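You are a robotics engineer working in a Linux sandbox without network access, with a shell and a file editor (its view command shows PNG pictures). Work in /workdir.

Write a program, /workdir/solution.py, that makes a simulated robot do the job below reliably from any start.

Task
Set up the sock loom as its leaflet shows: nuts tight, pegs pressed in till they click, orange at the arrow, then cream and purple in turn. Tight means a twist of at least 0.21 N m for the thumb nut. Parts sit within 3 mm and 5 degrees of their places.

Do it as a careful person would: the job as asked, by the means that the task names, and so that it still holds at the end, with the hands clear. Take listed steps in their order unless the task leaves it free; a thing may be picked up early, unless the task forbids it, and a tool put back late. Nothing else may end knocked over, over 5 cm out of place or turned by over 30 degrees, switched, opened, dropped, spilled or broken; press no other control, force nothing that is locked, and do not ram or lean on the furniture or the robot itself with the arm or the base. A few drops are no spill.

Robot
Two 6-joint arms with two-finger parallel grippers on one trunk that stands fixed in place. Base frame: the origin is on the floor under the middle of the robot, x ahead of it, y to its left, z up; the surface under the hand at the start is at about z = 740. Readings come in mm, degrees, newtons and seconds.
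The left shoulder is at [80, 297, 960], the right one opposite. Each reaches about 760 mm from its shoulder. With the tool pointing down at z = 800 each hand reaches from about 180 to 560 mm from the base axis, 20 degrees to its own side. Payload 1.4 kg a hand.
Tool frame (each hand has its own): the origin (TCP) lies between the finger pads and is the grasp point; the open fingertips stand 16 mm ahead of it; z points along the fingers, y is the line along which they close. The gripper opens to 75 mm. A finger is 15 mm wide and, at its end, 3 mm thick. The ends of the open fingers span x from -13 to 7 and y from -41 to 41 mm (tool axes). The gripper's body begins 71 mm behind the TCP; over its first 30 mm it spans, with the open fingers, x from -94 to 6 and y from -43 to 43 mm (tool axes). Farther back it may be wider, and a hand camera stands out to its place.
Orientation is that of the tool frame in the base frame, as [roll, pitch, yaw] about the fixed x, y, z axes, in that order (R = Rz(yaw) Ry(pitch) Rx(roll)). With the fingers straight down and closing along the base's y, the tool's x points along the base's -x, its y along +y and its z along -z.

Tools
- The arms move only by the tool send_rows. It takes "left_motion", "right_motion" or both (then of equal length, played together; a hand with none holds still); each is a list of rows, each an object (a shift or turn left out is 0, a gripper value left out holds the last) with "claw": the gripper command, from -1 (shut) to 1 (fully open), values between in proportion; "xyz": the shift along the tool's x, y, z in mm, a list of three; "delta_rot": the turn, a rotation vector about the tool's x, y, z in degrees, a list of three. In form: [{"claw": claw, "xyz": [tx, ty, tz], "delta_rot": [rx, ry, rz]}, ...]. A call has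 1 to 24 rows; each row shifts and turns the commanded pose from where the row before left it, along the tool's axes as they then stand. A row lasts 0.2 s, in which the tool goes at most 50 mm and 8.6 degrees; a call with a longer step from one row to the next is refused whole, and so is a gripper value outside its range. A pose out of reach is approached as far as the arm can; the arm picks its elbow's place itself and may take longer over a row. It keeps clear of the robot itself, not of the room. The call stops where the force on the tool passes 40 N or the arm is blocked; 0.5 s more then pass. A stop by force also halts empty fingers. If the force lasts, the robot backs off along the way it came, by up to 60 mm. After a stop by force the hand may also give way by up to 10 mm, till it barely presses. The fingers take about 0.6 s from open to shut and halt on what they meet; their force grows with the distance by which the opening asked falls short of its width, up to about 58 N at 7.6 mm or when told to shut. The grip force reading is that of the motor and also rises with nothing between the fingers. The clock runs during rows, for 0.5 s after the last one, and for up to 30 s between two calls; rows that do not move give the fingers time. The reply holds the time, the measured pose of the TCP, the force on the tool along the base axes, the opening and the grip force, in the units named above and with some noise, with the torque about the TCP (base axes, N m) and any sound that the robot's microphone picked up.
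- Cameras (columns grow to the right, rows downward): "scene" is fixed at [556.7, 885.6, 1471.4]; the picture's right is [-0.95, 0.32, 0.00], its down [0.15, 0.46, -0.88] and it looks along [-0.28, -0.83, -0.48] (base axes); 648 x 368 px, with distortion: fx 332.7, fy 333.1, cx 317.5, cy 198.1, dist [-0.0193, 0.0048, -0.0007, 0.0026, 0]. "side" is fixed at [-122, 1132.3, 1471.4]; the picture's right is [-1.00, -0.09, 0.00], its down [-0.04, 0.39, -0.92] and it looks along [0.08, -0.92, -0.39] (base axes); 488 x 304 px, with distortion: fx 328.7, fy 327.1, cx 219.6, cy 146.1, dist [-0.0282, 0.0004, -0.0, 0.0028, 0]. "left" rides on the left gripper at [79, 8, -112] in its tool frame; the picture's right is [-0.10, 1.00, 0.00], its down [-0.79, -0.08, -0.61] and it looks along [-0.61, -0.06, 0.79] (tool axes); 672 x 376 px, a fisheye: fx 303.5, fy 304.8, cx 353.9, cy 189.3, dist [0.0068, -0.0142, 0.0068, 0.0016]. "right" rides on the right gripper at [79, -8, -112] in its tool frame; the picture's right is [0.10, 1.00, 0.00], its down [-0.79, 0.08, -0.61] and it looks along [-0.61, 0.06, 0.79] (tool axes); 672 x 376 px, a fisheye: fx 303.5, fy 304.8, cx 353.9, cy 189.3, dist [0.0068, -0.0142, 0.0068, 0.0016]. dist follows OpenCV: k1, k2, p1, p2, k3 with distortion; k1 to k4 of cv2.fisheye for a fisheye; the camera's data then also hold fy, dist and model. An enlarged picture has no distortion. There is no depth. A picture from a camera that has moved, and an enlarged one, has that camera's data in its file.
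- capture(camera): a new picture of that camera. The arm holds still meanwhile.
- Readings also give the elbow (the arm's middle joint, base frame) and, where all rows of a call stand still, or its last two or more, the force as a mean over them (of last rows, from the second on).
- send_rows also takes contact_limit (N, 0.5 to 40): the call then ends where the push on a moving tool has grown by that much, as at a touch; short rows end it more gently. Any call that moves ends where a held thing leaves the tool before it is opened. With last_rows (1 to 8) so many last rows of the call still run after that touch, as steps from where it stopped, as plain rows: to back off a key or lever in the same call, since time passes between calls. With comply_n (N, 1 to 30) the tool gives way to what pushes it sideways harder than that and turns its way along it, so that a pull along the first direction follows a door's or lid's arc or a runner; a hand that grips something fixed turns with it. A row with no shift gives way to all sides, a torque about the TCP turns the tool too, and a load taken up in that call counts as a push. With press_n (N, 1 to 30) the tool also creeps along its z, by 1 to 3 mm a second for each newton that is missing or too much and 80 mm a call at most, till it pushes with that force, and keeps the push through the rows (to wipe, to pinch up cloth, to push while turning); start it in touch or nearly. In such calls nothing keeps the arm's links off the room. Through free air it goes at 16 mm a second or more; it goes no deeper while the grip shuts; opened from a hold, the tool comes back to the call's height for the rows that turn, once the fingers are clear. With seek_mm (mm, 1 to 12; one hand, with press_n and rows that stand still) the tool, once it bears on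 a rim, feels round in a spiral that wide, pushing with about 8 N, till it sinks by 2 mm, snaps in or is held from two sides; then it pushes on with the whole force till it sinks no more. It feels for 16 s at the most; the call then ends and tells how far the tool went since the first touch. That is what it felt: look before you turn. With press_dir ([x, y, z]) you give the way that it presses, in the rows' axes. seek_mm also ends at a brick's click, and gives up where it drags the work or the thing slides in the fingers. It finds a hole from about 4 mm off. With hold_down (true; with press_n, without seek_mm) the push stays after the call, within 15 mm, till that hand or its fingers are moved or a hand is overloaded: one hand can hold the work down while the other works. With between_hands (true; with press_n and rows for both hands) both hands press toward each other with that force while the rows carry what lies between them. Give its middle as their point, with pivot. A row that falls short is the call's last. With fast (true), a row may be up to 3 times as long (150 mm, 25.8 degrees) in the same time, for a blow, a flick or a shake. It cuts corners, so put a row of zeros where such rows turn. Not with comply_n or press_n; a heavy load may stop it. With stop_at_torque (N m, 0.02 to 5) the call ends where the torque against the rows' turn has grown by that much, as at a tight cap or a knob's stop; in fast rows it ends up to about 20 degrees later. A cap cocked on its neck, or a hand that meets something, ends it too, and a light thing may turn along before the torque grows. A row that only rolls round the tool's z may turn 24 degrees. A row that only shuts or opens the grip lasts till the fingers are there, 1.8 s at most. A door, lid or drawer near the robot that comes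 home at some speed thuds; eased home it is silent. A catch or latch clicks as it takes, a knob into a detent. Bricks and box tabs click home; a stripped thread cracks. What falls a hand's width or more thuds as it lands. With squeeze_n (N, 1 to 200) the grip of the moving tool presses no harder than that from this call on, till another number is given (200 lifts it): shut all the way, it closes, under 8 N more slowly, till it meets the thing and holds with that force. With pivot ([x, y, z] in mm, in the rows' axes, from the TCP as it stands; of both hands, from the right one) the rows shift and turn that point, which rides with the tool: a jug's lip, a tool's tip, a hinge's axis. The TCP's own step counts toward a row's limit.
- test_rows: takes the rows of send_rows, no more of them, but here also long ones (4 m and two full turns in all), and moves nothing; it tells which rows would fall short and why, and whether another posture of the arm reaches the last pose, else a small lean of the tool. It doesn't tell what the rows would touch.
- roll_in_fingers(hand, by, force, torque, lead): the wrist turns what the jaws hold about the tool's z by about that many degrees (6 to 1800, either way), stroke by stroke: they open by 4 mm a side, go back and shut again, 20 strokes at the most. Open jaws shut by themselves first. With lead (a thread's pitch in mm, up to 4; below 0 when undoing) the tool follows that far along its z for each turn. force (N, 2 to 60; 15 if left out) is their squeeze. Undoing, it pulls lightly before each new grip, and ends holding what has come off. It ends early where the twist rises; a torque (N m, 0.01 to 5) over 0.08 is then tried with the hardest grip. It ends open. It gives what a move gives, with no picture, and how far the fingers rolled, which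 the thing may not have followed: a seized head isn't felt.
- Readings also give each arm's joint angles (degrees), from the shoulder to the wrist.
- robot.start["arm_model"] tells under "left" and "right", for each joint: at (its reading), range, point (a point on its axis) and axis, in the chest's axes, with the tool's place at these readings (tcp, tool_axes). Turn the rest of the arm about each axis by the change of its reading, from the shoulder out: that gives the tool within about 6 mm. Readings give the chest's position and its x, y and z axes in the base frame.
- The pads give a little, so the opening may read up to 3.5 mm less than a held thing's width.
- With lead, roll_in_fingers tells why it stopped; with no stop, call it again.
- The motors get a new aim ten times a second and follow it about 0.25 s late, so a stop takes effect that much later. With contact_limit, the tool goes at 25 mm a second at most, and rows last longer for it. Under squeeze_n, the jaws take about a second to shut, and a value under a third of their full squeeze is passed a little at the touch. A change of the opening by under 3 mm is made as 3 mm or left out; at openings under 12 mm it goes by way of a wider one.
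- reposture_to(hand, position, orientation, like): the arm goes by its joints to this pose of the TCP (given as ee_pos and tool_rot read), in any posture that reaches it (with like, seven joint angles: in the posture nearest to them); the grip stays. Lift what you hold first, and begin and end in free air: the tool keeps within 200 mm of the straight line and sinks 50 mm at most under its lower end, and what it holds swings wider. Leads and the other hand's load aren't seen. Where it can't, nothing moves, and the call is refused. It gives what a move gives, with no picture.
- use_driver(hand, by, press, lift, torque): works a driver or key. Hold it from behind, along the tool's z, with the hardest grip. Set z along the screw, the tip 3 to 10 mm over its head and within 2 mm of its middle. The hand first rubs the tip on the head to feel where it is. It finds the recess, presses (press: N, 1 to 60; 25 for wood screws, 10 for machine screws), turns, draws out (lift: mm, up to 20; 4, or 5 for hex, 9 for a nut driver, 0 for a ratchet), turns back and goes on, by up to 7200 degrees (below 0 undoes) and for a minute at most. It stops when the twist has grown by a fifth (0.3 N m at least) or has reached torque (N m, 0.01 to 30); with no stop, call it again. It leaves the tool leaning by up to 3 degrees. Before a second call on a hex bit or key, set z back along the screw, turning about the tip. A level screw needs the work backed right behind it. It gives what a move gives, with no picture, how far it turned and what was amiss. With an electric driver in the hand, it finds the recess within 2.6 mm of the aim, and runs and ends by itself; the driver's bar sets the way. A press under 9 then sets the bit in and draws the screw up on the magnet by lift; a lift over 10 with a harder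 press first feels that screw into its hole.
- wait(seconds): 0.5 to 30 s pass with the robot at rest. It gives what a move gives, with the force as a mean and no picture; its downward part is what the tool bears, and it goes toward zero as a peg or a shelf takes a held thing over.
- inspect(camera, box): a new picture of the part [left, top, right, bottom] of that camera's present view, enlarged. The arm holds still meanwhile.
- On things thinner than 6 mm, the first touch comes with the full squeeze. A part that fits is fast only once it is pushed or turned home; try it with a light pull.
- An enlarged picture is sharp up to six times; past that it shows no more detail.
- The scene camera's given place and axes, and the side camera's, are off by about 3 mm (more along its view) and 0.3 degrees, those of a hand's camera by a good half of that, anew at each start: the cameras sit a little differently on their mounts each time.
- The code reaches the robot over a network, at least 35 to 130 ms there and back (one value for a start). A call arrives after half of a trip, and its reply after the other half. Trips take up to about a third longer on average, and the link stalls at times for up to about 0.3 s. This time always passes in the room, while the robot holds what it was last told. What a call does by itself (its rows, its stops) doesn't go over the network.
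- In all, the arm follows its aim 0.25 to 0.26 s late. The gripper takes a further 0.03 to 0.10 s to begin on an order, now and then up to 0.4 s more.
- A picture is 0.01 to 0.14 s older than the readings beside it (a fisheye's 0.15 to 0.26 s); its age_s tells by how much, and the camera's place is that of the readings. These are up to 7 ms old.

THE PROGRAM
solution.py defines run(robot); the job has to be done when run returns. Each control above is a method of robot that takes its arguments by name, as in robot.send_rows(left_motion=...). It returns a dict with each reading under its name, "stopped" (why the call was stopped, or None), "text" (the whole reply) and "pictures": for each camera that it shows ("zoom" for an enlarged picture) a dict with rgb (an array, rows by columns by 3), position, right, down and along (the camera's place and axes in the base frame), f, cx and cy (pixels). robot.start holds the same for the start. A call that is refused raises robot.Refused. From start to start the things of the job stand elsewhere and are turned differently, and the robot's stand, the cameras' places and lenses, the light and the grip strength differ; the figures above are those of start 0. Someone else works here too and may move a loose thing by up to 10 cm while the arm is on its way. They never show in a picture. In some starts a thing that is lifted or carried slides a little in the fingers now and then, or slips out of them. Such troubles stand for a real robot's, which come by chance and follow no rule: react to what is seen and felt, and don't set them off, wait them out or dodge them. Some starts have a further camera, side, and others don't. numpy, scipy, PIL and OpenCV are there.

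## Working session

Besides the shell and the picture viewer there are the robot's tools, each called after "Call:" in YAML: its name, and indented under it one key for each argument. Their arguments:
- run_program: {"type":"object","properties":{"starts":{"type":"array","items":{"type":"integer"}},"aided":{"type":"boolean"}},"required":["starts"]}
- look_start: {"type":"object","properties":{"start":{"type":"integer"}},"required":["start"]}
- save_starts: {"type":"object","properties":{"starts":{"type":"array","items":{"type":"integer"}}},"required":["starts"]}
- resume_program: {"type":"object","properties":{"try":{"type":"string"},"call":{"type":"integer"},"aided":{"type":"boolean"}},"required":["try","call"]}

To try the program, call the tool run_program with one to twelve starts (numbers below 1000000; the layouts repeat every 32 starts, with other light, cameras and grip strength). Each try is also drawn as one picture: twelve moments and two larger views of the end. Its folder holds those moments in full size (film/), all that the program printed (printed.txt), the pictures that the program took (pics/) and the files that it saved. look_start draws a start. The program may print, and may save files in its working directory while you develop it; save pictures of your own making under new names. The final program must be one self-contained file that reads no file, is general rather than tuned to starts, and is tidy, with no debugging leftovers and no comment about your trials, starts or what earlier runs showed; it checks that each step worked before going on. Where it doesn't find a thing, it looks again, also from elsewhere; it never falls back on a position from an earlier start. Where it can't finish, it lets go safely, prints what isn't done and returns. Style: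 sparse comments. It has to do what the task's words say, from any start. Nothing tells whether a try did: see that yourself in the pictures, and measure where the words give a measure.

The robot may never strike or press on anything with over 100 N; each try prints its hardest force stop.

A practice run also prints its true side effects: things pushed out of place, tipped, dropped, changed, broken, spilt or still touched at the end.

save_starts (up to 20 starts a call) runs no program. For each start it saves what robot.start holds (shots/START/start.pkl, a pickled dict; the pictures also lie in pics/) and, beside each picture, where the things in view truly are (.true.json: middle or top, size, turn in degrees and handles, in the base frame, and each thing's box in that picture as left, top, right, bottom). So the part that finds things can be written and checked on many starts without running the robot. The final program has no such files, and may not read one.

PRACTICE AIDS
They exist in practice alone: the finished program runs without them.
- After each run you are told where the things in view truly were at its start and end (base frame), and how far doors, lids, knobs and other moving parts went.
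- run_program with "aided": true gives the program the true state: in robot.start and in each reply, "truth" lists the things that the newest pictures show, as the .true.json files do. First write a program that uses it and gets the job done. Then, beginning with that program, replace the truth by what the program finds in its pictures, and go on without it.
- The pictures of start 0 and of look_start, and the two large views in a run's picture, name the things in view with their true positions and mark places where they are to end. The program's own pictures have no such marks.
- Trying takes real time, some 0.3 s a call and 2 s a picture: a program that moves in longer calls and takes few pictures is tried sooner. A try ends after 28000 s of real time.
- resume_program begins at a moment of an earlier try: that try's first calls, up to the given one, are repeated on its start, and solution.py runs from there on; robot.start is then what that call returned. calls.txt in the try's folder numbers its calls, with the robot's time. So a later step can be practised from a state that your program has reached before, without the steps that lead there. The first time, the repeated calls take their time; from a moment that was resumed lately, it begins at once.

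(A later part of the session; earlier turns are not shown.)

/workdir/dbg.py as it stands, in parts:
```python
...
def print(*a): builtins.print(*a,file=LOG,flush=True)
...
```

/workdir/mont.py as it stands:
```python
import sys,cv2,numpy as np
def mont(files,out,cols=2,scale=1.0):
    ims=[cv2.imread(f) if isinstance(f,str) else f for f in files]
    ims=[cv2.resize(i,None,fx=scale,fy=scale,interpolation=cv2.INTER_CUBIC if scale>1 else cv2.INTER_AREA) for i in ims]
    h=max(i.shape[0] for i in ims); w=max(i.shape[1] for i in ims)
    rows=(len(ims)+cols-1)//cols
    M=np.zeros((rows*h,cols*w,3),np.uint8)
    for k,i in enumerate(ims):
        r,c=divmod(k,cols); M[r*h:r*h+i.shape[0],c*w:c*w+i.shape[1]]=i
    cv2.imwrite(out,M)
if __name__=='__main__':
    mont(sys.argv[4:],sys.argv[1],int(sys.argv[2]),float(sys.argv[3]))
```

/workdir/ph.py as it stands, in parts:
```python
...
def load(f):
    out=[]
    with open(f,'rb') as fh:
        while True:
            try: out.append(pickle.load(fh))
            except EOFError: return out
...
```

```bash
cd /workdir && sed -n 1,330p src/g_job.py
```

```text
# ---------------------------------------------------------------- the job

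PEG_HOLES = np.vstack([RAIL_HOLES, (0, 119, RAIL_Z), (0, -119, RAIL_Z)])
PLACES = {'brown': STUDS, 'brass': STUDS, 'orange': PEG_HOLES[[0]], 'purple': PEG_HOLES[[2, 4, 6, 7, 9, 11, 13]],
          'cream': PEG_HOLES[[1, 3, 5, 8, 10, 12, 14, 15]]}
NAMES = {'brown': 'bridge', 'brass': 'thumb nut', 'orange': 'orange peg', 'purple': 'purple peg', 'cream': 'cream peg'}
STROKE_STEP = 7.5
TIME_LIMIT = 6500.0
END_ON = -36.0  # the swing at which a held peg hides behind its head
NUT_TOP = RAIL_Z + 15
TIGHT = 0.38  # N m over the free-running twist, with a margin for the joints' friction


def part(hole):
    """Which part a peg hole is in: 0 for the rails, 1 or -1 for a bridge."""
    return int(np.sign(hole[1])) if abs(hole[0]) < 10 else 0


def nearest(places, point):
    return min(places, key=lambda place: norm((place - point)[:2]))


def in_loom(peg):
    tip = peg.foot()
    return peg.standing() and norm((nearest(PEG_HOLES, tip) - tip)[:2]) < 9 and tip[2] < RAIL_Z


class Job:
    def __init__(self, robot):
        self.things = [peg_in(hole, None, 0.0) for hole in RACK_HOLES]
        self.arms = [Arm(robot, hand, self.things) for hand in SIDE]
        self.arm = self.arms[1]
        self.rng = np.random.default_rng(0)
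        self.troubles = Trouble, robot.Refused, ValueError, cv2.error
        self.failed, self.tight, self.presses, self.unclicked = [], [], [], []
        self.grasp, self.relays, self.fitters = None, 0, {}

    def use(self, arm):
        if arm is not self.arm:
            self.arm.travel(PARK)
            self.arm, arm.cov = arm, arm.cov + np.diag(4 * BOARD_DRIFT) ** 2

    def loose(self, colour):
        return [t for t in self.things if t.colour == colour and not t.fixed]

    def open_places(self, colour):
        fitted = [t.p for t in self.things if t.fixed and t.colour == colour]
        return [place for place in PLACES[colour] if all(norm((place - p)[:2]) > 6 for p in fitted)]

    def places_for(self, thing):
        """Pegs that look alike click either in the rails or in a bridge, so each tries the rails first."""
        places = self.open_places(thing.colour)
        if thing.kind != 'peg':
            return places
        untried = [hole for hole in places if part(hole) not in thing.refused] or places
        return [hole for hole in untried if not part(hole)] or untried

    def lying(self):
        return [t for t in self.things if not t.fixed and not t.standing()]

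    def beside(self, others, gap):
        """Other things that lie this near to these."""
        return [t for t in self.lying() if t not in others and self.open_places(t.colour) and any(overlap(t, other) > -gap for other in others)]

    def fix(self, thing):
        thing.fixed = True
        self.things.append(thing)

    def forget(self, gone):
        self.things[:] = [t for t in self.things if t not in gone]

    # -- knowing where things are

    def observe(self):
        view = self.arm.look()
        if norm(np.sqrt(np.diag(view.cov)[:3])) < 8:
            self.note_standing(view)
            self.note_lying(view)
        return view

    def note_standing(self, view):
        sites = [(hole, None) for hole in RACK_HOLES] + [(hole, c) for c in PEG_COLOURS for hole in self.open_places(c)]
        for hole, due in sites:
            if unit(view.pos - hole)[2] < 0.6 or not view.sees(hole + lathe((0, 7))).all():
                continue
            there = [t for t in self.things if t.standing() and norm((t.p - hole)[:2]) < 5]
            if hole_shade(view, hole, np.eye(3), 4.2) < 0.6:
                self.forget(there)
            elif view.sees(hole + 44 * UP) and (there or due):
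                peg = standing_peg(view, hole)
                if due and peg.colour == due:
                    peg = max((fit(view, peg_in(hole + z * UP, due), (1, 1, 2), (2, 2, 2), (2.5, 1.5, 1, 0.8)) for z in (0, 6)),
                              key=lambda t: t.score)
                if peg.score > max([t.score for t in there], default=0.7) and due in (None, peg.colour):
                    peg.refused = sum((t.refused for t in there), ())
                    self.forget(there)
                    self.things.append(peg)

    def note_lying(self, view):
        lying = self.lying()
        shown = {t: view.sees(t.beads()[:, :3]).mean() * (unit(view.pos - t.p)[2] > 0.6) for t in lying}
        raised = [t for t in self.things if t not in lying and not 0 < t.score < 0.45]
        if self.arm.held:
            raised.append(self.arm.held.carried(*self.arm.pose()))
        screens = view.project(np.vstack([STUDS] + [t.beads()[:, :3] for t in raised if t.colour]))

        def screened(thing, reach):
            return norm(screens - view.project(thing.middle()), axis=1).min() < reach * view.scale(thing.middle())

        missing = [t for t in lying if shown[t] == 1 and not screened(t, 25)]
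        for thing in lying_things(view, [t for t in lying if shown[t] > 0.7]):
            mirage = hidden(view, thing.beads()[:, :3], [t for t in raised if t.colour in (None, thing.colour)], 1).mean() > 0.4
            if mirage or screened(thing, 7) or any(overlap(t, thing) > 5 for t in raised if t.fixed):
                continue
            rivals = [t for t in self.things if t in lying and overlap(t, thing) > 5]
            same = [t.trust for t in rivals if alike(t, thing)]
            missing = [t for t in missing if t not in rivals]
            if same or all(thing.score > t.score - 0.05 or shown[t] == 1 and norm(t.middle() - thing.middle()) > 7 for t in rivals):
                thing.trust = min(3, 1 + max(same, default=0))
                thing.refused = sum((t.refused for t in rivals if t.colour == thing.colour), ())
                self.forget(rivals)
                self.things.append(thing)
        for thing in missing:
            thing.trust -= 1 if coloured(view, thing) > 0.6 else 3
        self.forget([t for t in missing if t.trust < 1])

    def scan(self, targets, distance=310):
        views = []
        for target in targets:
            patch = target + np.stack(grid((-55, 0, 55), (-55, 0, 55), [0]), -1)
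            if views and np.any([v.sees(patch) & (unit(v.pos - patch)[:, 2] > 0.8) for v in views], 0).all():
                continue
            arms = sorted(self.arms, key=lambda arm: norm((arm.base() - target)[:2]) - 170 * (arm is self.arm))
            for arm, away in itertools.product(arms, (distance, 0.8 * distance)):
                q = arm.viewpoint(target, away, self.rng)
                if q is not None:
                    self.use(arm)
                    arm.travel(q)
                    views.append(self.observe())
                    break
        return views

    def survey(self, side, distance=310):
        self.scan([np.array([x, side * y, 757.0]) + self.rng.uniform(-1, 1, 3) * [310 - distance, 310 - distance, 0] / 2
                   for y in (400, 290, 180, 60) for x in (-165, -50, 75)], distance)

    def search(self, near):
        offsets = [(0, 0, 0), (-75, -75, 0), (75, -75, 0), (75, 75, 0), (-75, 75, 0)]
        self.scan(np.clip(near + np.array(offsets), (-190, -440, 757), (110, 410, 757)), 280)

    # -- choosing

    def fitting(self, arm, thing):
        key = arm.hand, thing.colour, thing.refused
        if key not in self.fitters:
            self.fitters[key] = fitter(arm, thing.colour, self.places_for(thing))
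        return self.fitters[key]

    def choose(self, arm, thing, direct, like=None, limit=np.inf):
        """The cheapest grasp from which the thing can be fitted directly, or else just moved."""
        grasp = grasps(thing, direct)
        grasp = some(grasp, grasp.cost < limit)
        cost = grasp.cost + sum(7 * np.exp(-(apart(grasp, p, R) / 2) ** 2) for hand, p, R in self.failed if hand == arm.hand)
        cost = cost + effort(arm, grasp.p, grasp.R, grasp.opening)
        if thing.kind == 'peg' and in_loom(thing):
            cost = cost + (lever(grasp.R, PEG_PAD) / 35) ** 2
        elif direct and np.isfinite(cost).any():
            ok = np.argsort(cost)[:min(np.isfinite(cost).sum(), 250)]
            cost, rest = np.full(len(cost), np.inf), cost[ok] + self.fitting(arm, thing)(thing, some(grasp, ok))
            cost[ok] = rest
        stay = 0 if like is None else 4 * apart(grasp, like.p, like.R)
        return some(grasp._replace(cost=cost), (cost + stay).argmin())

    def best_rest(self, arm, held, grasp):
        """Where to lay the thing down so that one of the arms can fit it from there."""
        cost, p, R, lying = rests(arm, held, grasp.by_head, grasp.opening)
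        middle = np.mean([other.base()[1] for other in self.arms])
        best = np.inf, None, None, None
        for k in np.argsort(cost + 2.5 * self.rng.gumbel(size=len(cost)))[:50]:
            if cost[k] < best[0]:
                there = lying.carried(p[k], R[k])
                onward = min(self.choose(other, there, True, limit=1.5).cost for other in self.arms)
                total = cost[k] + min(onward, 60 + abs(there.p[1] - middle) / 20)
                best = min(best, (total, p[k], R[k], lying), key=lambda option: option[0])
        return best

    def plan(self, things, to_fit):
        """A good way to take one of these things: the arm, the thing, the grasp and whether it is fitted from that."""
        def rank(way):
            grasp, arm, thing = way
            return grasp.cost + (arm is not self.arm) - 5 * min(thing.score, 0.8) - 5 * bool(thing.refused) + 3 * thing.doubtful()

        self.fitters.clear()
        for grasp, arm, thing in sorted([(self.choose(arm, t, to_fit), arm, t) for t in things for arm in self.arms], key=rank):
            cost, direct = grasp.cost, to_fit
            for carrier in self.arms if to_fit and cost > 22 and not in_loom(thing) else ():
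                carry = self.choose(carrier, thing, False)
                if carry.cost + 12 < cost:
                    total = carry.cost + self.best_rest(carrier, in_hand(thing, carry), carry)[0] + 6 + 5 * self.relays
                    if total < cost:
                        cost, grasp, arm, direct = total, carry, carrier, False
            if np.isfinite(cost):
                return arm, thing, grasp, direct
        return None

    def advance(self, colour):
        """Fits one thing of this colour, brings one to where it can be fitted from, or clears the way for one."""
        things = [t for t in self.loose(colour) if in_loom(t)] or self.loose(colour)
        seats = [seated(colour, spot) for spot in self.open_places(colour)]
        blockers = self.beside(seats, 2)
        for daring, choice in ((0, blockers), (1.5, blockers), (0, things), (1.5, things), (0, self.beside(things + seats, 20)), (3, things)):
            for arm in self.arms:
                arm.daring = daring
            way = self.plan(choice, choice is things)
            if way:
                break
        else:
            self.forget([t for t in things if not t.standing()])
            raise Trouble('no %s can be taken' % NAMES[colour])
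        arm, thing, grasp, direct = way
        self.take(arm, thing, grasp, direct)
        self.relays = 0 if direct else self.relays + 1
        if in_loom(thing):
            arm.heard = ''
            arm.grip(0)
            if self.seat(nearest(PEG_HOLES, thing.p)):
                return
        else:
            arm.rise(14, step=4)
            arm.rise(16)
        if not direct:
            self.lay()
        elif thing.kind == 'peg':
            self.fit_peg()
        else:
            self.fit_on_stud()

    # -- handling

    def take(self, arm, thing, grasp, direct):
        self.use(arm)
        arm.sync()
        for _ in range(4):
            self.grasp = grasp
            if abs(arm.opening - max(grasp.opening, HOVER_OPENING)) > 3:
                arm.grip(max(grasp.opening, HOVER_OPENING))
            arm.travel(arm.joints(grasp.p + HOVER * UP, grasp.R))
            self.observe()
            near = [t for t in self.loose(thing.colour) if norm(t.middle() - thing.middle()) < 25 and in_loom(t) == in_loom(thing)]
            if near:
                thing = min(near, key=lambda t: norm(t.middle() - thing.middle()))
            if not near or thing.doubtful():
                self.forget([thing])
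                raise Trouble('the %s is not where it was' % NAMES[thing.colour])
            grasp = self.choose(arm, thing, direct, grasp)
            if not np.isfinite(grasp.cost):
                raise Trouble('the %s cannot be taken as planned' % NAMES[thing.colour])
            if apart(grasp, self.grasp.p, self.grasp.R) < 1.6:
                break
        else:
            raise Trouble('no steady plan for the grasp')
        self.grasp = grasp
        arm.line(grasp.p + 17 * UP, grasp.R, step=8, claw=grasp.opening)
        arm.settle(grasp.p + 17 * UP, grasp.R, PEG_PAD, tol=1.0, tries=3)
        arm.line(grasp.p + 0.7 * UP, grasp.R, step=2.5)
        if norm(arm.settle(grasp.p, grasp.R, PEG_PAD, tol=0.9, tries=3)[:3]) > 3.5:
            raise Trouble('the fingers do not get down')
        p, R = arm.pose()
        arm.grip(0, 18)
        if abs(arm.opening - grasp.width) > 1.7:
            raise Trouble('the fingers did not shut on the %s' % NAMES[thing.colour])
        self.forget([thing])
        arm.held = in_hand(thing, grasp._replace(p=p, R=R))

    def check_load(self, depth_sd=0.2):
        arm = self.arm
        swings = range(-45, 46, 15) if arm.held.kind == 'peg' else (-14, 0, 14)
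        if arm.measure(depth_sd=depth_sd) < 0.85 and arm.measure(swings, 2.0) < CLEAR_FIT:
            raise Trouble('the %s is not to be made out in the fingers' % NAMES[arm.held.colour])

    def release(self, opening):
        self.arm.held = None
        self.arm.grip(opening)
        self.arm.rise(HOVER)

    def lay(self):
        arm = self.arm
        cost, p, R, lying = self.best_rest(arm, arm.held, self.grasp)
        if not np.isfinite(cost):
            raise Trouble('there is no room to lay it down')
        turn = logm(arm.held.R @ lying.R.T)
        path = np.array([p + R @ (lying.foot() - lying.moved(lying.p, expm(turn * t) @ lying.R).foot()) for t in np.linspace(1, 0, 10)])
        arm.travel(arm.joints(path[0] + 20 * UP, R))
        self.observe()
        arm.line(path[0] + 8 * UP, R, step=6)
        if norm(turn) > 0.03:
            arm.grip(0, 8)
        arm.line(path[0] + UP, R, step=2.5)
        arm.follow(arm.joints(path + 0.7 * UP, np.broadcast_to(R, (len(path), 3, 3))))
        self.things.append(lying.carried(*arm.pose()))
        self.release(self.grasp.opening)
        self.observe()

    def swipe(self, goal):
        arm = self.arm
        path, R, out, gain = plan_swipe(arm, goal)
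        arm.travel(arm.joints(path[0] + 7 * out + 16 * UP, R))
        self.observe()
        arm.grip(0, 5)
        arm.line(path[0] + 7 * out + UP, R, step=3)
        arm.settle(path[0] + 7 * out, R, PEG_PAD, tol=1.0, tries=2)
        path = np.vstack([path[0] + 3 * out, path])
        ahead = np.outer(np.linspace(0, 3, len(path)).clip(0, 1), arm.strain(arm.held.foot(), -0.6 * out))
        arm.follow(arm.joints(path, np.broadcast_to(R, (len(path), 3, 3))), ahead)
        arm.settle(path[-1], R, PEG_PAD, tol=1.2, tries=2)
        arm.line(path[-1] + 5 * out, R, step=3)
        arm.grip(0)
        arm.held = arm.held.swung(gain)
        arm.rise(25)
        found = arm.measure(np.linspace(-gain, 15 * np.sign(gain), 7), 2.0) > CLEAR_FIT
        if not found or swing(arm.held) < -22:
            arm.held = arm.held.swung(END_ON - swing(arm.held) if gain > 0 else 0)
            raise Trouble('the peg is not to be made out in the fingers')

    def aim(self, last):
        """Swings the peg until a hole can take it; gives that hole and the hand's yaw, or None if none is in reach."""
        arm, holes = self.arm, self.places_for(self.arm.held)
        for swipes in range(5):
            cost, yaw = insertions(arm, holes, arm.held.p, [swing(arm.held)])
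            swiped = swipe_costs(insertions(arm, holes, arm.held.p, PEG_LEANS)[0].min(0))
```

```bash
cd /workdir && sed -n 331,620p src/g_job.py; cat dbg.py dbg2.py
```

```text
            if cost.min() < swiped.min() + 3 + 2 * swipes or not np.isfinite(swiped.min()) or swipes == 4:
                break
            self.swipe(PEG_LEANS[swiped.argmin()])
        k = np.argmin(cost[:, 0] - [2 * np.array_equal(hole, last) for hole in holes])
        return (holes[k], yaw[k, 0]) if np.isfinite(cost[k, 0]) else (None, None)

    def fit_peg(self):
        arm, hole, offset, slid = self.arm, None, np.zeros(2), bool(self.arm.held.refused)
        for attempt in range(18):
            last, (hole, yaw) = hole, self.aim(hole)
            if hole is None:
                return self.lay()
            again, b = np.array_equal(hole, last), swing(arm.held)
            R = arm.upright(tool(yaw, b))
            arm.travel(arm.joints(hole + (15 if again else 21) * UP - R @ arm.held.foot(), R), claw=0, squeeze_n=200)
            view = arm.look()
            self.check_load(2.0 if slid else 0.2)
            if abs(swing(arm.held) - b) > 6:
                continue
            spot = min([hole] + list(view.on_plane(dark_spots(view)[:, :2], RAIL_Z)), key=lambda P: 2.5 if P is hole else norm(P - hole))
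            offset = offset * again + (attempt > 2) * self.rng.normal(0, 0.5, 2)
            off = self.enter(spot, yaw, offset)
            slid = off is None
            if off is not None:
                offset = np.clip(0.6 * offset - (0.3, 0.5) * np.clip(off[:2], -3, 3), -1.6, 1.6)
                arm.rise(RAIL_Z + 12 - arm.tip()[2], step=4)
            elif self.seat(spot):
                return
        raise Trouble('the peg does not go in')

    def slide_in(self, mark, R, offset, way, tilt):
        """Lands the held thing tilted and short of the mark, drags it along way so that it dips in, and straightens it."""
        arm, t = self.arm, np.linspace(0, 1, 5)[1:, None]
        tip, leaning = arm.held.foot(), expm(np.radians(tilt) * (1 - np.vstack([0, t]))) @ R
        start = mark + offset - 2 * way - leaning[0] @ tip
        arm.line(start + 8 * UP, leaning[0], step=6, rest=0)
        arm.line(start + 3 * UP, leaning[0], step=2.5)
        arm.settle(start + 3 * UP, leaning[0], tip, tol=0.7, weights=(1, 1, 0.5, 0.3, 0.3, 0.1), tries=4)
        arm.line(start - 2 * UP, leaning[0], step=2)
        drag = arm.joints(start - 2 * UP + t * (6 * way - 2 * UP), leaning[[0] * 4])
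        straighten = arm.joints(mark + (1 - t) * offset - (4 + 3 * t) * UP + (4 - 3 * t) * way - leaning[1:] @ tip, leaning[1:])
        arm.follow(np.vstack([drag, straighten]), arm.strain(tip, -2 * UP))

    def enter(self, hole, yaw, offset):
        """Tries the peg's tip in the hole; gives how far off it is, unless it sank."""
        arm, axes = self.arm, rot('z', yaw)
        arm.heard = ''
        self.slide_in(hole, arm.upright(tool(yaw, swing(arm.held))), axes[:, :2] @ offset, -axes[:, 0], -8 * axes[:, 1])
        held, view = arm.held, arm.look()
        seen = arm.measure(view=view) > 0.6
        off = (arm.tip() - hole) @ axes
        arm.held = arm.held if off[2] > -5 else held
        dipped = seen and off[2] < -1.7 and abs(off[1]) < 2 and -2 < off[0] < 4.5
        return None if 'snap' in arm.heard or dipped or off[2] < -7 and norm(off[:2]) < 3.5 else off

    def press(self, hole, forces, sway=0.0):
        """Pushes harder and harder until the peg clicks or strays; gives the depth of its tip once the push is off."""
        arm = self.arm
        tip, R, force = arm.held.foot(), arm.pose()[1], 0
        with contextlib.suppress(Trouble):
            for force in np.minimum(forces, 18 / np.abs(arm.strain(tip, UP)).max()) if 'snap' not in arm.heard else ():
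                arm.push(tip, force, sway)
                off, tilt = arm.tip() - hole, norm(logm(arm.pose()[1] @ R.T))
                if 'snap' in arm.heard or tilt > 0.2 or norm(off[:2]) > 5 + force / 3 or off[2] < -16 - force / 2:
                    break
            arm.push(tip, force / 3)
        arm.push(tip, 0)
        return RAIL_Z - arm.tip()[2]

    def seat(self, hole):
        """Presses the peg home, or leaves it standing for a fresh grip. False if it has come out again."""
        arm, key = self.arm, tuple(nearest(PEG_HOLES, hole))
        depth = self.press(hole, (4, 8, 12, 16, 20))
        if depth > 3 and 'snap' not in arm.heard:
            depth = self.press(hole, (14, 22, 31), 0.35)
        clicked = 'snap' in arm.heard
        self.presses += [key] * bool(depth > 7)
        hopeless = not clicked and depth > 7 and (self.presses.count(key) > 5 or len(arm.held.refused) > 4)
        if not clicked and not hopeless and arm.draws_out():
            arm.held.refused += (part(hole),) * bool(8 < depth < 14)
            self.presses = [other for other in self.presses if other != key]
            self.fitters.clear()
            return False
        peg = self.leave(hole, clicked or hopeless)
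        self.unclicked += [peg] * hopeless
        self.release(25)
        return True

    def leave(self, hole, for_good):
        peg = peg_in(hole + 3 * UP * (not for_good), self.arm.held.colour, 0.5)
        peg.refused, peg.fixed = self.arm.held.refused, for_good
        self.things.append(peg)
        return peg

    def fit_on_stud(self):
        arm, kind, colour = self.arm, self.arm.held.kind, self.arm.held.colour
        arm.grip(0)
        self.check_load(2.0)
        studs, P, poses = zip(*[(stud, p, R) for stud in self.open_places(colour) for p, R in seatings(colour, stud)])
        turned = np.array(poses) @ arm.held.R.T
        cost = effort(arm, P - turned @ arm.held.p, turned, self.grasp.opening, (4, 14))
        if not np.isfinite(cost.min()):
            raise Trouble('the %s cannot be brought to a stud' % kind)
        stud, pose, ahead = studs[cost.argmin()], poses[cost.argmin()], np.array([1.0, 0, 0])

        def hand(height, twist=3.0):
            R = rot('z', np.sign(stud[1]) * np.asarray(twist)) @ pose @ arm.held.R.T
            return stud + np.multiply.outer(height, UP) - R @ arm.held.foot(), R

        for attempt in range(24):
            if attempt % 3 == 0:
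                arm.travel(arm.joints(*hand(14 if attempt else 20)))
                arm.look()
                self.check_load()
            aside = 1.5 * ahead + rot('z', 90 + 137.5 * attempt) @ ahead * 0.9 * np.sqrt(attempt % 12)
            self.slide_in(stud, hand(0)[1], aside, ahead, np.array([0, -3 if kind == 'bridge' else -7, 0]))
            if arm.tip()[2] < stud[2] - 4.5 and norm((arm.tip() - stud)[:2]) < 6:
                break
            arm.rise(stud[2] + 8 - arm.tip()[2], step=4)
        else:
            raise Trouble('the %s does not go onto the stud' % kind)
        if kind == 'bridge':
            self.drop_between_rails(hand)
        arm.push(arm.held.foot(), 3)
        arm.push(arm.held.foot(), 0)
        self.fix(seated(colour, stud))
        self.release(self.grasp.opening)

    def drop_between_rails(self, hand):
        """Rests the bridge's high edge on the far rail and twists it off."""
        arm = self.arm
        for start, end in ((3, -2), (5, -3), (3, -5), (7, 0), (2, -7), (5, -5)):
            arm.line(*hand(-10, start), step=3)
            heights = np.r_[-12, -14, -16, [-17.5] * 7, -19, -20.5, -22, -23.5]
            twists = np.r_[[start] * 3, np.linspace(start, end, 7), np.linspace(end, (start + end) / 2, 4)]
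            with contextlib.suppress(Trouble):
                arm.follow(arm.joints(*hand(heights, twists)), np.outer(ramp(heights, -11, -17), arm.strain(arm.held.foot(), -2 * UP)))
            if arm.held.carried(*arm.pose()).at(60, 0, -12)[2] < RAIL_Z - 3.5:
                return
            arm.rise(RAIL_Z + 4 - arm.tip()[2], step=3)
        raise Trouble('the bridge does not go between the rails')

    def tighten(self, stud):
        nut = next(t for t in self.things if t.fixed and t.kind == 'nut' and norm((t.p - stud)[:2]) < 6)
        arm = max(self.arms, key=lambda arm: strokes(arm, stud + UP)[0])
        _, turns, pad = strokes(arm, stud + UP)
        if turns is None:
            raise Trouble('the nut is out of reach')
        self.use(arm)
        turns = rot('z', -np.arange(0, 10 * len(turns) - 9, STROKE_STEP / 2)) @ turns[0]

        def joints(steps, lift=0.0):
            return arm.joints(nut.p + (lift - 5) * UP - turns[steps] @ pad, turns[steps])

        arm.grip(44)
        arm.travel(joints(0, 25))
        arm.look()
        arm.line(nut.p - 5 * UP - turns[0] @ pad, turns[0], step=3)
        readings, total, strained = [], 0, 0
        while total < 12 * 360:
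            arm.settle(nut.p - 5 * UP - turns[0] @ pad, turns[0], pad, tol=1.4, tries=3)
            arm.grip(0, 48 if strained else 28)
            if not 22 < arm.opening < 31:
                self.forget([nut] * (total == 0 and arm.opening < 10))
                raise Trouble('the fingers missed the nut')
            k = 0
            while k < len(turns) - 2:
                steps = np.arange(k, min(k + (2 if strained else 25 if total < 4 * 360 else 11), len(turns)), 1 if strained else 2)[1:]
                turned = (steps[-1] - k) * STROKE_STEP / 2
                nut.p[2] = max(NUT_TOP, nut.p[2] - turned / 360)
                arm.follow(joints(steps), slack=10, rest=1)
                k, total = steps[-1], total + turned
                twist = arm.twist - (np.percentile(readings, 40) if len(readings) > 4 else 0.15)
                if twist > TIGHT and strained:
                    self.tight.append(tuple(stud))
                    nut.p[2] = NUT_TOP
                    arm.play([arm.motor], rest=2)
                    return self.release(44)
                if twist > 0.12 and not strained:
                    arm.grip(0, 48)
                strained = 6 if twist > 0.12 else max(strained - 1, 0)
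                readings += [arm.twist] * (not strained)
            arm.grip(44)
            arm.follow(joints(np.r_[k:0:-2, 0]))
        raise Trouble('the nut does not tighten')

    def recover(self):
        arm = self.arm
        arm.sync()
        self.fitters.clear()
        near = arm.pose()[0] if self.grasp is None or arm.held else self.grasp.p
        if self.grasp is not None:
            self.failed.append((arm.hand, self.grasp.p, self.grasp.R))
        if arm.held and arm.opening > 5:
            held = arm.held.carried(*arm.pose())
            if not over_loom(held.foot()) or arm.draws_out():
                arm.rise(12, step=3)
                arm.rise(12)
                arm.sync()
                return self.lay()
            if in_loom(held):
                self.leave(nearest(PEG_HOLES, held.foot()), 'snap' in arm.heard)
            elif held.kind != 'peg' and norm((nearest(STUDS, held.p) - held.p)[:2]) < 6:
                self.fix(seated(held.colour, nearest(STUDS, held.p)))
        self.release(max(arm.opening + 7, 22))
        arm.sync()
        self.search(near)

    def attempt(self, action, *arguments):
        """Runs one step, and after trouble gets the hand empty and clear again."""
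        for step in [lambda: action(*arguments)] + [self.recover] * 4:
            try:
                step()
                break
            except self.troubles as trouble:
                print('Trouble:', trouble)
        self.grasp = None if self.arm.held is None else self.grasp
        return self.arm.held is None

    def get_ready(self):
        for arm in self.arms:
            arm.sync()
        for arm in self.arms:
            self.use(arm)
            arm.calibrate()

    def complete(self, colour):
        """Fills all places of this colour; tells whether that worked."""
        searches = 0
        for _ in range(6 * len(PLACES[colour]) + 10):
            slack = [stud for stud in STUDS if colour == 'brass' and tuple(stud) not in self.tight
                     and not any(np.array_equal(stud, place) for place in self.open_places(colour))]
            if slack:
                step = self.tighten, slack[0]
            elif not self.open_places(colour):
                return True
            elif self.loose(colour):
                step = self.advance, colour
            elif searches < 6:
                searches += 1
                step = self.survey, (1, -1)[(colour == 'cream') == searches % 2], 260
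            else:
                break
            if self.arm.clock > TIME_LIMIT or not self.attempt(*step):
                break
        return False

    def review(self):
        """Looks over the loom and reopens the place of any peg whose hole shows empty."""
        for y in (-80, 80):
            for view in self.scan([np.array([0.0, y, RAIL_Z])], 270):
                spots = view.on_plane(dark_spots(view)[:, :2], RAIL_Z)
                self.forget([t for t in self.things if t.fixed and t.kind == 'peg' and np.any(norm((spots - t.p)[:, :2], axis=1) < 2)])

    def work(self):
        for _ in range(3):
            try:
                self.get_ready()
                break
            except self.troubles as trouble:
                print('Trouble:', trouble)
        else:
            return
        for side in (-1, 1):
            self.attempt(self.survey, side)
        if all(self.complete(colour) for colour in PLACES):
            self.attempt(self.review)
            all(self.complete(colour) for colour in PEG_COLOURS)

    def finish(self):
        arm = self.arm
        for step in ([lambda: self.release(arm.opening + 12)] if arm.held else []) + [lambda: arm.travel(PARK)]:
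            with contextlib.suppress(*self.troubles):
                step()
        missing = ['%d x %s not fitted' % (len(self.open_places(c)), NAMES[c]) for c in PLACES if self.open_places(c)]
        missing += ['a thumb nut not tight'] * (2 - len(self.tight)) + ['a %s did not click' % NAMES[t.colour] for t in self.unclicked]
        print('Not done: ' + '; '.join(missing) if missing else 'The loom is set up.')


def run(robot):
    job = Job(robot)
    job.work()
    job.finish()
# ---- debugging layer
import pickle, time, re, builtins, resource
LOG=open('log.txt','w')
def print(*a): builtins.print(*a,file=LOG,flush=True)
np.set_printoptions(precision=1, suppress=True, linewidth=170)
NVIEW=[0]; TAG=['']; LAST={}; VERBOSE=1
def _picture(self, box):
    r=self.listen(self.robot.inspect(camera=self.hand, box=[int(v) for v in box])); pic=r['pictures']['zoom']
    view=View(pic,self.mount,self.opening); LAST['pic']=(pic,r.get('truth')); view.n=NVIEW[0]; NVIEW[0]+=1
    return view
Arm.picture=_picture
def _logged(f):
    def g(self,*a,**k):
        p,R=self.pose(); view=f(self,*a,**k); p1,R1=self.pose(); pic,truth=LAST['pic']
        d=dict(n=view.n,tag=TAG[0],hand=self.hand,f=pic['f'],cx=pic['cx'],cy=pic['cy'],pos=view.pos,axes=view.axes,tool=(p1,R1),before=(p,R),opening=self.opening,holes=getattr(view,'holes',-1),tint=self.tint,mount=self.mount,edges=getattr(view,'edges',-1),
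               q=self.q,motor=self.motor,cmd=self.cmd,errors=self.errors,truth=truth,t=LAST.get('t'),things=[(t.kind,t.colour,t.p,t.R,t.score) for t in self.things],
               held=None if self.held is None else (self.held.kind,self.held.colour,self.held.p,self.held.R,self.held.score))
        with open('views.pkl','ab') as fh: pickle.dump(d,fh)
        if VERBOSE>1 and d['holes']>=0: print('  view',view.n,TAG[0],self.hand,'holes',view.holes,'edges',getattr(view,'edges',0),'jump',p1-p,'%.2f'%np.degrees(norm(logm(R1@R.T))))
        return view
    return g
Arm.look=_logged(Arm.look); Arm.zoom=_logged(Arm.zoom)
def note(view,things):
    with open('extra.pkl','ab') as fh: pickle.dump((view.n,[(t.kind,t.colour,t.p,t.R,t.score) for t in things]),fh)
_read=Arm.read
class TimeUp(BaseException): pass
CAP=[4600]
def read(self,reply,halted=False):
    LAST['t']=reply['time_s']; self.reply=reply
    if reply['time_s']>CAP[0]: CAP[0]=1e9; raise TimeUp()
    odd=[l for l in reply['text'].split('\n') if l and not re.match(r'(left|right)_(ee_pos|tool_rot|ft_force|torque|width|grasp_force|joint angles|elbow): [^a-z]*$|chest|head pan|time_s|stops so far|(left|right)_mean force|(left|right) joints allow',l)]
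    if odd and reply['time_s']>0 and VERBOSE: print('      ! t%.0f'%reply['time_s'],*odd)
    return _read(self,reply,halted)
Arm.read=read
def info(a,tag,*more):
    r=a.reply;h=a.hand;p,R=a.pose()
    print(tag,'t%.1f'%r['time_s'],p,'F',np.array(r[h+'_ft_force']),'e',a.cmd-a.motor,'w',a.opening,r[h+'_grasp_force'],*more)
# ---- job tracing
import traceback
def T(): return 't%.0f'%LAST.get('t',0)
def deg(R):
    y=heading(R[:,1])-90; Q=rot('z',-y)@R
    return 'yaw %.0f lean %.0f side %.0f'%((y+180)%360-180,np.degrees(np.arctan2(Q[0,2],-Q[2,2])),np.degrees(np.arcsin(R[2,1])))
def desc(t): return '%s%s %s h%.0f e%.0f s%.2f'%(t.colour,' STAND' if t.standing() else '',t.middle(),heading(-t.R[:,2] if t.kind=='peg' else t.R[:,0]),np.degrees(np.arcsin(t.R[2,2 if t.kind=='peg' else 0])),t.score)
def wrap(cls,name,before=None,after=None):
    f=getattr(cls,name)
    def g(self,*a,**k):
        old=TAG[0]
        if cls is Job and name!='observe': TAG[0]=name
        if before: before(self,*a,**k)
        try: r=f(self,*a,**k)
        finally: TAG[0]=old
        if after: after(self,r,*a,**k)
        return r
    setattr(cls,name,g)
def held(a):
    h=a.held; return 'p %s b %.1f side %.1f'%(h.p,swing(h),np.degrees(np.arcsin(-h.R[1,2]))) if h.kind=='peg' else 'p %s'%h.p
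wrap(Job,'take',lambda s,arm,t,g,f:print(T(),'PICK' if f else 'CARRY',arm.hand,desc(t),deg(g.R),'open %d w %.0f cost %.1f d%.1f'%(g.opening,g.width,g.cost,arm.daring),'head' if g.by_head else '','v%d'%NVIEW[0]),
     lambda s,r,arm,t,g,f:print('   got w %.1f'%arm.opening,held(arm),'' if apart(s.grasp,g.p,g.R)<1 else 'replanned '+deg(s.grasp.R)))
wrap(Job,'swipe',lambda s,goal:print('   swipe to',goal,'from %.0f'%swing(s.arm.held)))
_ps=plan_swipe
def plan_swipe(arm,goal):
    r=_ps(arm,goal); print('      wall',r[0][-1],deg(r[1]),'gain %.0f n %d'%(r[3],len(r[0]))); return r
wrap(Arm,'measure',None,lambda a,r,*x,**k:print('      measure %.2f'%r,held(a),'v%d'%(NVIEW[0]-1)))
def post_enter(s,r,hole,yaw,o): print('   enter',hole[:2],'yaw %.0f q2 %.0f'%(yaw,s.arm.q[2]),o,'seen',rot('z',-yaw)@(s.arm.tip()-hole),'IN' if r is None else 'miss')
wrap(Job,'enter',None,post_enter)
wrap(Arm,'draws_out',None,lambda a,r:print('   draws_out',r,LAST.pop('d',''),'w %.1f'%a.opening,T(),'v%d'%NVIEW[0]))
wrap(Job,'review',None,lambda s,r:print(T(),'review v%d'%NVIEW[0]))
def pre_push(a,point,force,sway=0): LAST['F']=max(LAST.get('F',0),force)
wrap(Arm,'push',pre_push)
wrap(Job,'press',lambda s,*a:LAST.update(F=0),lambda s,r,h,f,sway=0:print('   %s F %.0f'%('rock' if sway else 'press',LAST['F']),'depth %.1f'%r,'SNAP' if 'snap' in s.arm.heard else 'none',s.arm.held.refused))
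def post_slide(s,r,mark,R,off,way,tilt):
    if s.arm.held.kind!='peg': print('   slide',mark[1],'q2 %.0f'%s.arm.q[2],off[:2],'->',s.arm.tip()-mark)
wrap(Job,'slide_in',None,post_slide)
def pre_rails(s,hand): LAST['rails']=[]; LAST['tw']=[]
wrap(Job,'drop_between_rails',pre_rails,lambda s,r,h:print('   rails',LAST.pop('rails')))
def post_follow(a,r,path,*x,**k):
    if 'rails' in LAST and len(path)==14 and x: LAST['rails'].append((round(float(a.tip()[2]),1),round(float(a.held.carried(*a.pose()).at(60,0,-12)[2]),1)))
wrap(Arm,'follow',None,post_follow)
wrap(Job,'lay',None,lambda s,r:print('   laid',deg(s.arm.pose()[1]),s.arm.pose()[0]))
wrap(Job,'fit_on_stud',None,lambda s,r:print('   on stud',deg(s.arm.pose()[1]),T()))
wrap(Job,'tighten',lambda s,stud:(LAST.update(tw=[]),print(T(),'tighten',stud)),lambda s,r,stud:print('   tight',s.arm.hand,deg(s.arm.pose()[1]),len(LAST['tw']),np.array(LAST['tw'][-14:]).round(2).tolist()))
wrap(Arm,'follow',None,lambda a,r,*x,**k:LAST['tw'].append(a.twist) if k.get('slack')==10 else None)
wrap(Job,'survey',None,lambda s,r,*a:print(T(),'survey',{c:len(s.loose(c)) for c in list(PLACES)+[None]},'v%d'%NVIEW[0]))
wrap(Job,'recover',lambda s:print('   recover',T(),s.arm.pose()[0],'w',s.arm.opening,'v%d'%NVIEW[0],LAST.pop('rails','')))
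wrap(Job,'fit_peg')
def logged_things(s,r):
    with open('after.pkl','ab') as fh: pickle.dump((r.n,[(t.kind,t.colour,t.p,t.R,t.score) for t in s.things]),fh)
wrap(Job,'observe',None,logged_things)
def summary(s,r): print('END',T(),'open',{c:len(s.open_places(c)) for c in PLACES},'tight',len(s.tight),'fails',len(s.failed),'cpu %.0f'%time.process_time(),'MB',resource.getrusage(0).ru_maxrss//1024)
wrap(Job,'finish',None,summary)

_print=print
def print(*a):
    _print(*a)
    if a and a[0]=='Trouble:' and not isinstance(a[1],Trouble): _print(traceback.format_exc())
def run(robot):
    job=Job(robot)
    try: job.work()
    except TimeUp: print('TIME UP')
    except Exception: print('CRASH',traceback.format_exc())
    job.finish()
```

```bash
cd /workdir && cat pk.py dv.py t13.py truth.py; ls runs | tail -14; ls runs/032_start37
```

```text
import sys,subprocess,re
L=subprocess.run(['python3','/workdir/lg.py']+sys.argv[1:],capture_output=True,text=True).stdout.split('\n')
for l in L:
    if re.match(r'(swipe|enter|slide|press F \d+ depth \S+ SNAP)',l): continue
    print(re.sub(r' \| got.*?(?= \| laid|$)',' ok',l)[:190])
import sys,pickle,glob,cv2,numpy as np
from mont import mont
import importlib.util
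def module():
    src=''.join(open(f).read() for f in sorted(glob.glob('/workdir/src/*.py')))
    open('/workdir/v/sol_mod.py','w').write(src); sys.path.insert(0,'/workdir/v'); import sol_mod; return sol_mod
def load(run):
    V=[];f=open(f'/workdir/runs/{run}/views.pkl','rb')
    while True:
        try: V.append(pickle.load(f))
        except EOFError: break
    F=sorted(glob.glob(f'/workdir/runs/{run}/pics/*zoom*.png'),key=lambda s:int(s.split('/')[-1].split('_')[0]))
    W={d['n']:d for d in V}; V=[]
    for n,name in enumerate(F): V.append(dict(W[n] if n in W else V[-1],file=name,n=n))
    try:
        f=open(f'/workdir/runs/{run}/extra.pkl','rb')
        while True:
            n,T=pickle.load(f); V[n].setdefault('extra',[]).extend(T)
    except (EOFError,FileNotFoundError): pass
    try:
        f=open(f'/workdir/runs/{run}/after.pkl','rb')
        while True:
            n,T=pickle.load(f); V[n]['things']=T
    except (EOFError,FileNotFoundError): pass
    for d in V:
        if d.get('held'):
            k,c,p,R,s=d['held'];P,Q=d['tool'];d['things']=d['things']+[(k,c,P+Q@p,Q@R,s)]
    return V
def view(S,d):
    d=dict(d);d['rgb']=cv2.imread(d['file'])[...,::-1]
    v=S.View(d,d.get('mount') or S.camera_mount(d['hand']),d['opening']);v.pos,v.axes=d['pos'],d['axes'];v.raw=d['rgb'][...,::-1].copy();return v
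def draw(S,v,im,things,col=(0,255,0)):
    for k,c,p,R,s in things:
        for part in S.SHAPES[k]:
            uv=v.project(S.place(p,R,part))
            if np.abs(uv).max()<3000: cv2.polylines(im,[cv2.convexHull((uv*8).astype(np.int32))],True,col,1,cv2.LINE_AA,3)
if __name__=='__main__':
    S=module();V=load(sys.argv[1]);ims=[]
    for i in sys.argv[4:]:
        d=V[int(i.rstrip('te'))];v=view(S,d);im=v.raw
        if i.endswith('t'): draw(S,v,im,d['things']+d.get('extra',[]))
        if i.endswith('e'): draw(S,v,im,d.get('extra',[]))
        if d.get('mask'): im[v.free<.5]//=2
        im=im[::-1,::-1].copy();cv2.putText(im,'%s %s'%(i,d['tag']),(10,30),0,1,(0,0,255),2);ims.append(im)
    mont(ims,'/workdir/v/a.png',int(sys.argv[2]),float(sys.argv[3]))
import dv,numpy as np,cv2,glob,sys
from mont import mont
S=dv.module()
from sol_mod import *
ims=[]
for run in sorted(glob.glob('runs/032_*')):
    V=dv.load(run[5:])
    Y,X=np.meshgrid(np.arange(470,-560,-1.),np.arange(230,120,-1.))
    P=np.stack([X,Y,np.full(X.shape,740.)],-1)
    best=np.zeros(X.shape); im=np.zeros(X.shape+(3,),np.uint8)
    for d in V[:60]:
        if d.get('holes',-1)<4: continue
        v=dv.view(S,d); w=v.sees(P)*unit(v.pos-P)[...,2]
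        k=w>best+0.03; im[k]=sample(v.raw,v.project(P))[k]; best[k]=w[k]
    for x in (170,180,190): im[230-x,::6]=(0,0,255)
    for y in range(-500,500,100): im[-8:,470-y]=(0,255,0)
    cv2.putText(im,run[-2:],(2,20),0,.7,(0,0,255),2); ims.append(im)
cv2.imwrite('v/a.png',np.vstack(ims[:9]))
import json,glob,pickle,numpy as np
def things(s):
    out={}
    for f in glob.glob(f'shots/{s}/pics/*.true.json'):
        for t in json.load(open(f))['things']:
            out[(t['name'],tuple(t['centre']))]=t
    return sorted(out.values(),key=lambda t:(t['name'],t['centre'][1]))
if __name__=='__main__':
  for s in range(16):
    T=things(s); d=pickle.load(open(f'shots/{s}/start.pkl','rb'))
    print(s,list(d['pictures']),d['left_ee_pos'],d['right_ee_pos'],d['chest position'])
    print('  B',[(*map(int,t['centre']),int(t['yaw']),t['tilt']) for t in T if 'bridge' in t['name']],'N',[(*map(int,t['centre']),t['tilt']) for t in T if 'nut' in t['name']])
    print('  P',' '.join('%d,%d,%d/%d/%d'%(*t['centre'],t['yaw'],t['tilt']) for t in T if 'peg' in t['name']))
031_start8
031_start9
032_start33
032_start34
032_start35
032_start36
032_start37
032_start38
032_start39
032_start40
032_start41
032_start42
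032_start45
032_start47
after.pkl
calls.txt
film
film.png
log.txt
pics
printed.txt
solution.py
views.pkl
```

```bash
cd /workdir && grep -n -A7 "cream \[ *15[0-9]" runs/032_start37/log.txt | cut -c1-190 | head -50; python3 - <<'E'
import json,glob
for s in range(16):
    f=glob.glob(f'shots/{s}/pics/*scene*.true.json')
    if not f: print(s,'none'); continue
    d=json.load(open(f[0]))
    if s==5: print(json.dumps(d)[:2500])
E
```

```text
287:t3067 CARRY right cream [ 150.9 -361.1  747. ] h86 e-1 s0.57 yaw -4 lean 45 side 1 open 59 w 51 cost 15.5 d0.0  v263
288-Trouble: the fingers do not get down
289-   recover t3087 [ 143.1 -361.4  760.3] w 58.8 v264 
290-t3112 CARRY right cream [-110.6 -422.   746.9] h1 e-1 s0.61 yaw -89 lean 10 side 1 open 67 w 51 cost 0.3 d0.0  v267
291-   got w 51.1 p [  0.4 -17.9  11. ] b 80.6 side 90.0 
292-   laid yaw 40 lean 20 side 0 [-127.7 -137.5  804.8]
293-t3162 PICK right cream [-117.1 -127.6  758.1] h131 e-2 s0.70 yaw -49 lean -12 side -0 open 27 w 13 cost 10.3 d0.0 head v270
294-   got w 13.2 p [-0.5  0.5 11.8] b 80.0 side -0.0 
--
303:t3237 CARRY right cream [ 151.6 -361.   746.9] h84 e-1 s0.64 yaw -6 lean 45 side 1 open 59 w 51 cost 16.6 d1.5  v276
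304-Trouble: the fingers do not get down
305-   recover t3257 [ 146.  -360.2  760.3] w 58.8 v277 
306:t3275 CARRY right cream [ 151.8 -360.9  747. ] h84 e-1 s0.65 yaw -6 lean 45 side 1 open 59 w 51 cost 30.3 d0.0  v280
307-Trouble: the fingers do not get down
308-   recover t3293 [ 143.6 -360.6  761.5] w 58.8 v281 
309:t3311 CARRY right cream [ 152.1 -360.9  747. ] h85 e-1 s0.67 yaw -5 lean 45 side 1 open 59 w 51 cost 36.4 d0.0  v284
310-Trouble: the fingers do not get down
311-   recover t3333 [ 142.  -359.7  762.5] w 58.8 v285 
312:t3351 CARRY right cream [ 151.8 -361.   747. ] h83 e-2 s0.65 yaw -7 lean 45 side 2 open 59 w 51 cost 38.5 d1.5  v288
313-Trouble: the fingers do not get down
314-   recover t3371 [ 144.5 -361.2  761.1] w 58.8 v289 
315:t3390 CARRY right cream [ 151.9 -361.6  747.1] h85 e-2 s0.63 yaw -5 lean 45 side 2 open 59 w 51 cost 48.6 d0.0  v292
316-Trouble: the fingers do not get down
317-   recover t3411 [ 143.  -361.7  760.6] w 58.8 v293 
318:t3429 CARRY right cream [ 151.7 -360.9  747. ] h84 e-2 s0.65 yaw -6 lean 45 side 2 open 59 w 51 cost 50.9 d1.5  v296
319-Trouble: the fingers do not get down
320-   recover t3451 [ 144.5 -360.2  758.9] w 58.8 v297 
321:t3470 CARRY right cream [ 151.9 -361.1  746.9] h84 e-1 s0.66 yaw -6 lean 45 side 1 open 59 w 51 cost 63.8 d0.0  v300
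322-Trouble: the fingers do not get down
323-   recover t3491 [ 143.3 -360.7  760.3] w 58.8 v301 
324:t3509 CARRY right cream [ 151.9 -361.1  747. ] h84 e-2 s0.77 yaw -6 lean 45 side 2 open 59 w 51 cost 71.5 d0.0  v304
325-Trouble: the fingers do not get down
326-   recover t3529 [ 141.7 -360.3  761.5] w 58.8 v305 
327:t3547 CARRY right cream [ 151.9 -361.   746.9] h84 e-1 s0.80 yaw -6 lean 45 side 1 open 59 w 51 cost 77.5 d0.0  v308
328-Trouble: the fingers do not get down
329-   recover t3566 [ 142.  -359.9  761.6] w 58.8 v309 
330:t3584 CARRY right cream [ 152.  -360.9  746.9] h85 e-1 s0.71 yaw -5 lean 45 side 1 open 59 w 51 cost 85.0 d0.0  v312
331-Trouble: the fingers do not get down
332-   recover t3605 [ 143.7 -361.4  760.8] w 58.8 v313 
333:t3623 CARRY right cream [ 152.  -361.   746.9] h84 e-1 s0.66 yaw -6 lean 45 side 1 open 59 w 51 cost 92.3 d0.0  v316
334-Trouble: the fingers do not get down
335-   recover t3644 [ 143.  -359.9  761.1] w 58.8 v317 
336:t3662 CARRY right cream [ 152.1 -360.8  746.9] h84 e-1 s0.67 yaw -6 lean 45 side 1 open 59 w 51 cost 98.8 d0.0  v320
337-Trouble: the fingers do not get down
338-   recover t3680 [ 143.9 -359.6  760.6] w 58.8 v321 
339:t3698 CARRY right cream [ 151.9 -361.2  747. ] h84 e-2 s0.67 yaw -6 lean 45 side 2 open 59 w 51 cost 106.7 d0.0  v324
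340-Trouble: the fingers do not get down
341-   recover t3720 [ 142.2 -359.9  761.4] w 58.8 v325 
342:t3738 CARRY right cream [ 152.  -360.8  746.9] h84 e-1 s0.71 yaw -6 lean 45 side 1 open 59 w 51 cost 113.1 d0.0  v328
343-Trouble: the fingers do not get down
{"time_s": 0.0, "things": [{"name": "loom bridge", "centre": [380.0, 75.0, 757.0], "size": [92.0, 43.0, 12.0], "yaw": -168.0, "tilt": 0, "foot_top_z": [751.0, 763.0], "box": [134, 254, 142, 259]}, {"name": "loom bridge", "centre": [405.0, -188.0, 757.0], "size": [92.0, 43.0, 12.0], "yaw": -90.0, "tilt": 0, "foot_top_z": [751.0, 763.0], "box": [171, 232, 190, 241]}, {"name": "thumb nut", "centre": [415.0, 0.0, 758.0], "size": [28.0, 28.0, 15.0], "yaw": -90.0, "tilt": 0, "foot_top_z": [751.0, 766.0]}, {"name": "thumb nut", "centre": [415.0, -80.0, 758.0], "size": [28.0, 28.0, 15.0], "yaw": -90.0, "tilt": 0, "foot_top_z": [751.0, 766.0]}, {"name": "loom peg", "centre": [447.0, 321.0, 758.0], "size": [15.0, 15.0, 52.0], "yaw": -124.0, "tilt": 90, "foot_top_z": [749.0, 767.0]}, {"name": "loom peg", "centre": [496.0, -440.0, 758.0], "size": [15.0, 15.0, 52.0], "yaw": -104.0, "tilt": 90, "foot_top_z": [749.0, 767.0]}, {"name": "loom peg", "centre": [432.0, 196.0, 758.0], "size": [15.0, 15.0, 52.0], "yaw": -121.0, "tilt": 90, "foot_top_z": [749.0, 767.0]}, {"name": "loom peg", "centre": [428.0, -278.0, 758.0], "size": [15.0, 15.0, 52.0], "yaw": -107.0, "tilt": 90, "foot_top_z": [749.0, 767.0]}, {"name": "loom peg", "centre": [416.0, 317.0, 758.0], "size": [15.0, 15.0, 52.0], "yaw": -115.0, "tilt": 90, "foot_top_z": [749.0, 767.0]}, {"name": "loom peg", "centre": [430.0, -462.0, 747.0], "size": [15.0, 15.0, 52.0], "yaw": -90.0, "tilt": 90, "foot_top_z": [738.0, 756.0]}, {"name": "loom peg", "centre": [509.0, 200.0, 758.0],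 "size": [15.0, 15.0, 52.0], "yaw": -84.0, "tilt": 90, "foot_top_z": [749.0, 767.0], "box": [100, 258, 110, 262]}, {"name": "loom peg", "centre": [463.0, -315.0, 779.0], "size": [15.0, 15.0, 52.0], "yaw": -90.0, "tilt": 0, "foot_top_z": [753.0, 805.0]}, {"name": "loom peg", "centre": [576.0, 195.0, 758.0], "size": [15.0, 15.0, 52.0], "yaw": 62.0, "tilt": 90, "foot_top_z": [748.0, 769.0]}, {"name": "loom peg", "centre": [531.0, -315.0, 779.0], "size": [15.0, 15.0, 52.0], "yaw": -90.0, "tilt": 0, "foot_top_z": [753.0, 805.0]}, {"name": "loom peg", "centre": [565.0, 280.0, 779.0], "size": [15.0, 15.0, 52.0], "yaw": -90.0, "tilt": 0, "foot_top_z": [753.0, 805.0], "box": [80, 255, 84, 264]}, {"name": "loom peg", "centre": [589.0, -459.0, 753.0], "size": [15.0, 15.0, 52.0], "yaw": -55.0, "tilt": 67, "foot_top_z": [735.0, 772.0]}]}
```

```bash
cd /workdir && cat runs/032_start37/printed.txt | tail -5 | cut -c1-400; grep -n "^[0-9]* " runs/032_start37/calls.txt | awk -F'[ :]' '1' | grep -E " 30[78][0-9]\.| 308[0-9]" | cut -c1-300 | head -30; head -3 runs/032_start37/calls.txt | cut -c1-300; python3 dv.py 032_start37 2 0.8 263t 264t 276t 277t
```

```text
solution.py:1977: RuntimeWarning: invalid value encountered in arcsin
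  h=a.held; return 'p %s b %.1f side %.1f'%(h.p,swing(h),np.degrees(np.arcsin(-h.R[1,2]))) if h.kind=='peg' else 'p %s'%h.p
1742:1742 3071.0 s send_rows
1743:1743 3075.1 s send_rows
1744:1744 3075.2 s inspect
1745:1745 3077.5 s send_rows
1746:1746 3078.7 s send_rows
1747:1747 3079.9 s send_rows
1748:1748 3081.1 s send_rows
1749:1749 3083.5 s send_rows
1750:1750 3084.8 s send_rows
1751:1751 3086.0 s send_rows
1752:1752 3087.2 s send_rows
1753:1753 3088.0 s reposture_to
1754:1754 3089.2 s send_rows
1 0.8 s reposture_to
2 1.6 s reposture_to
3 3.8 s send_rows
```

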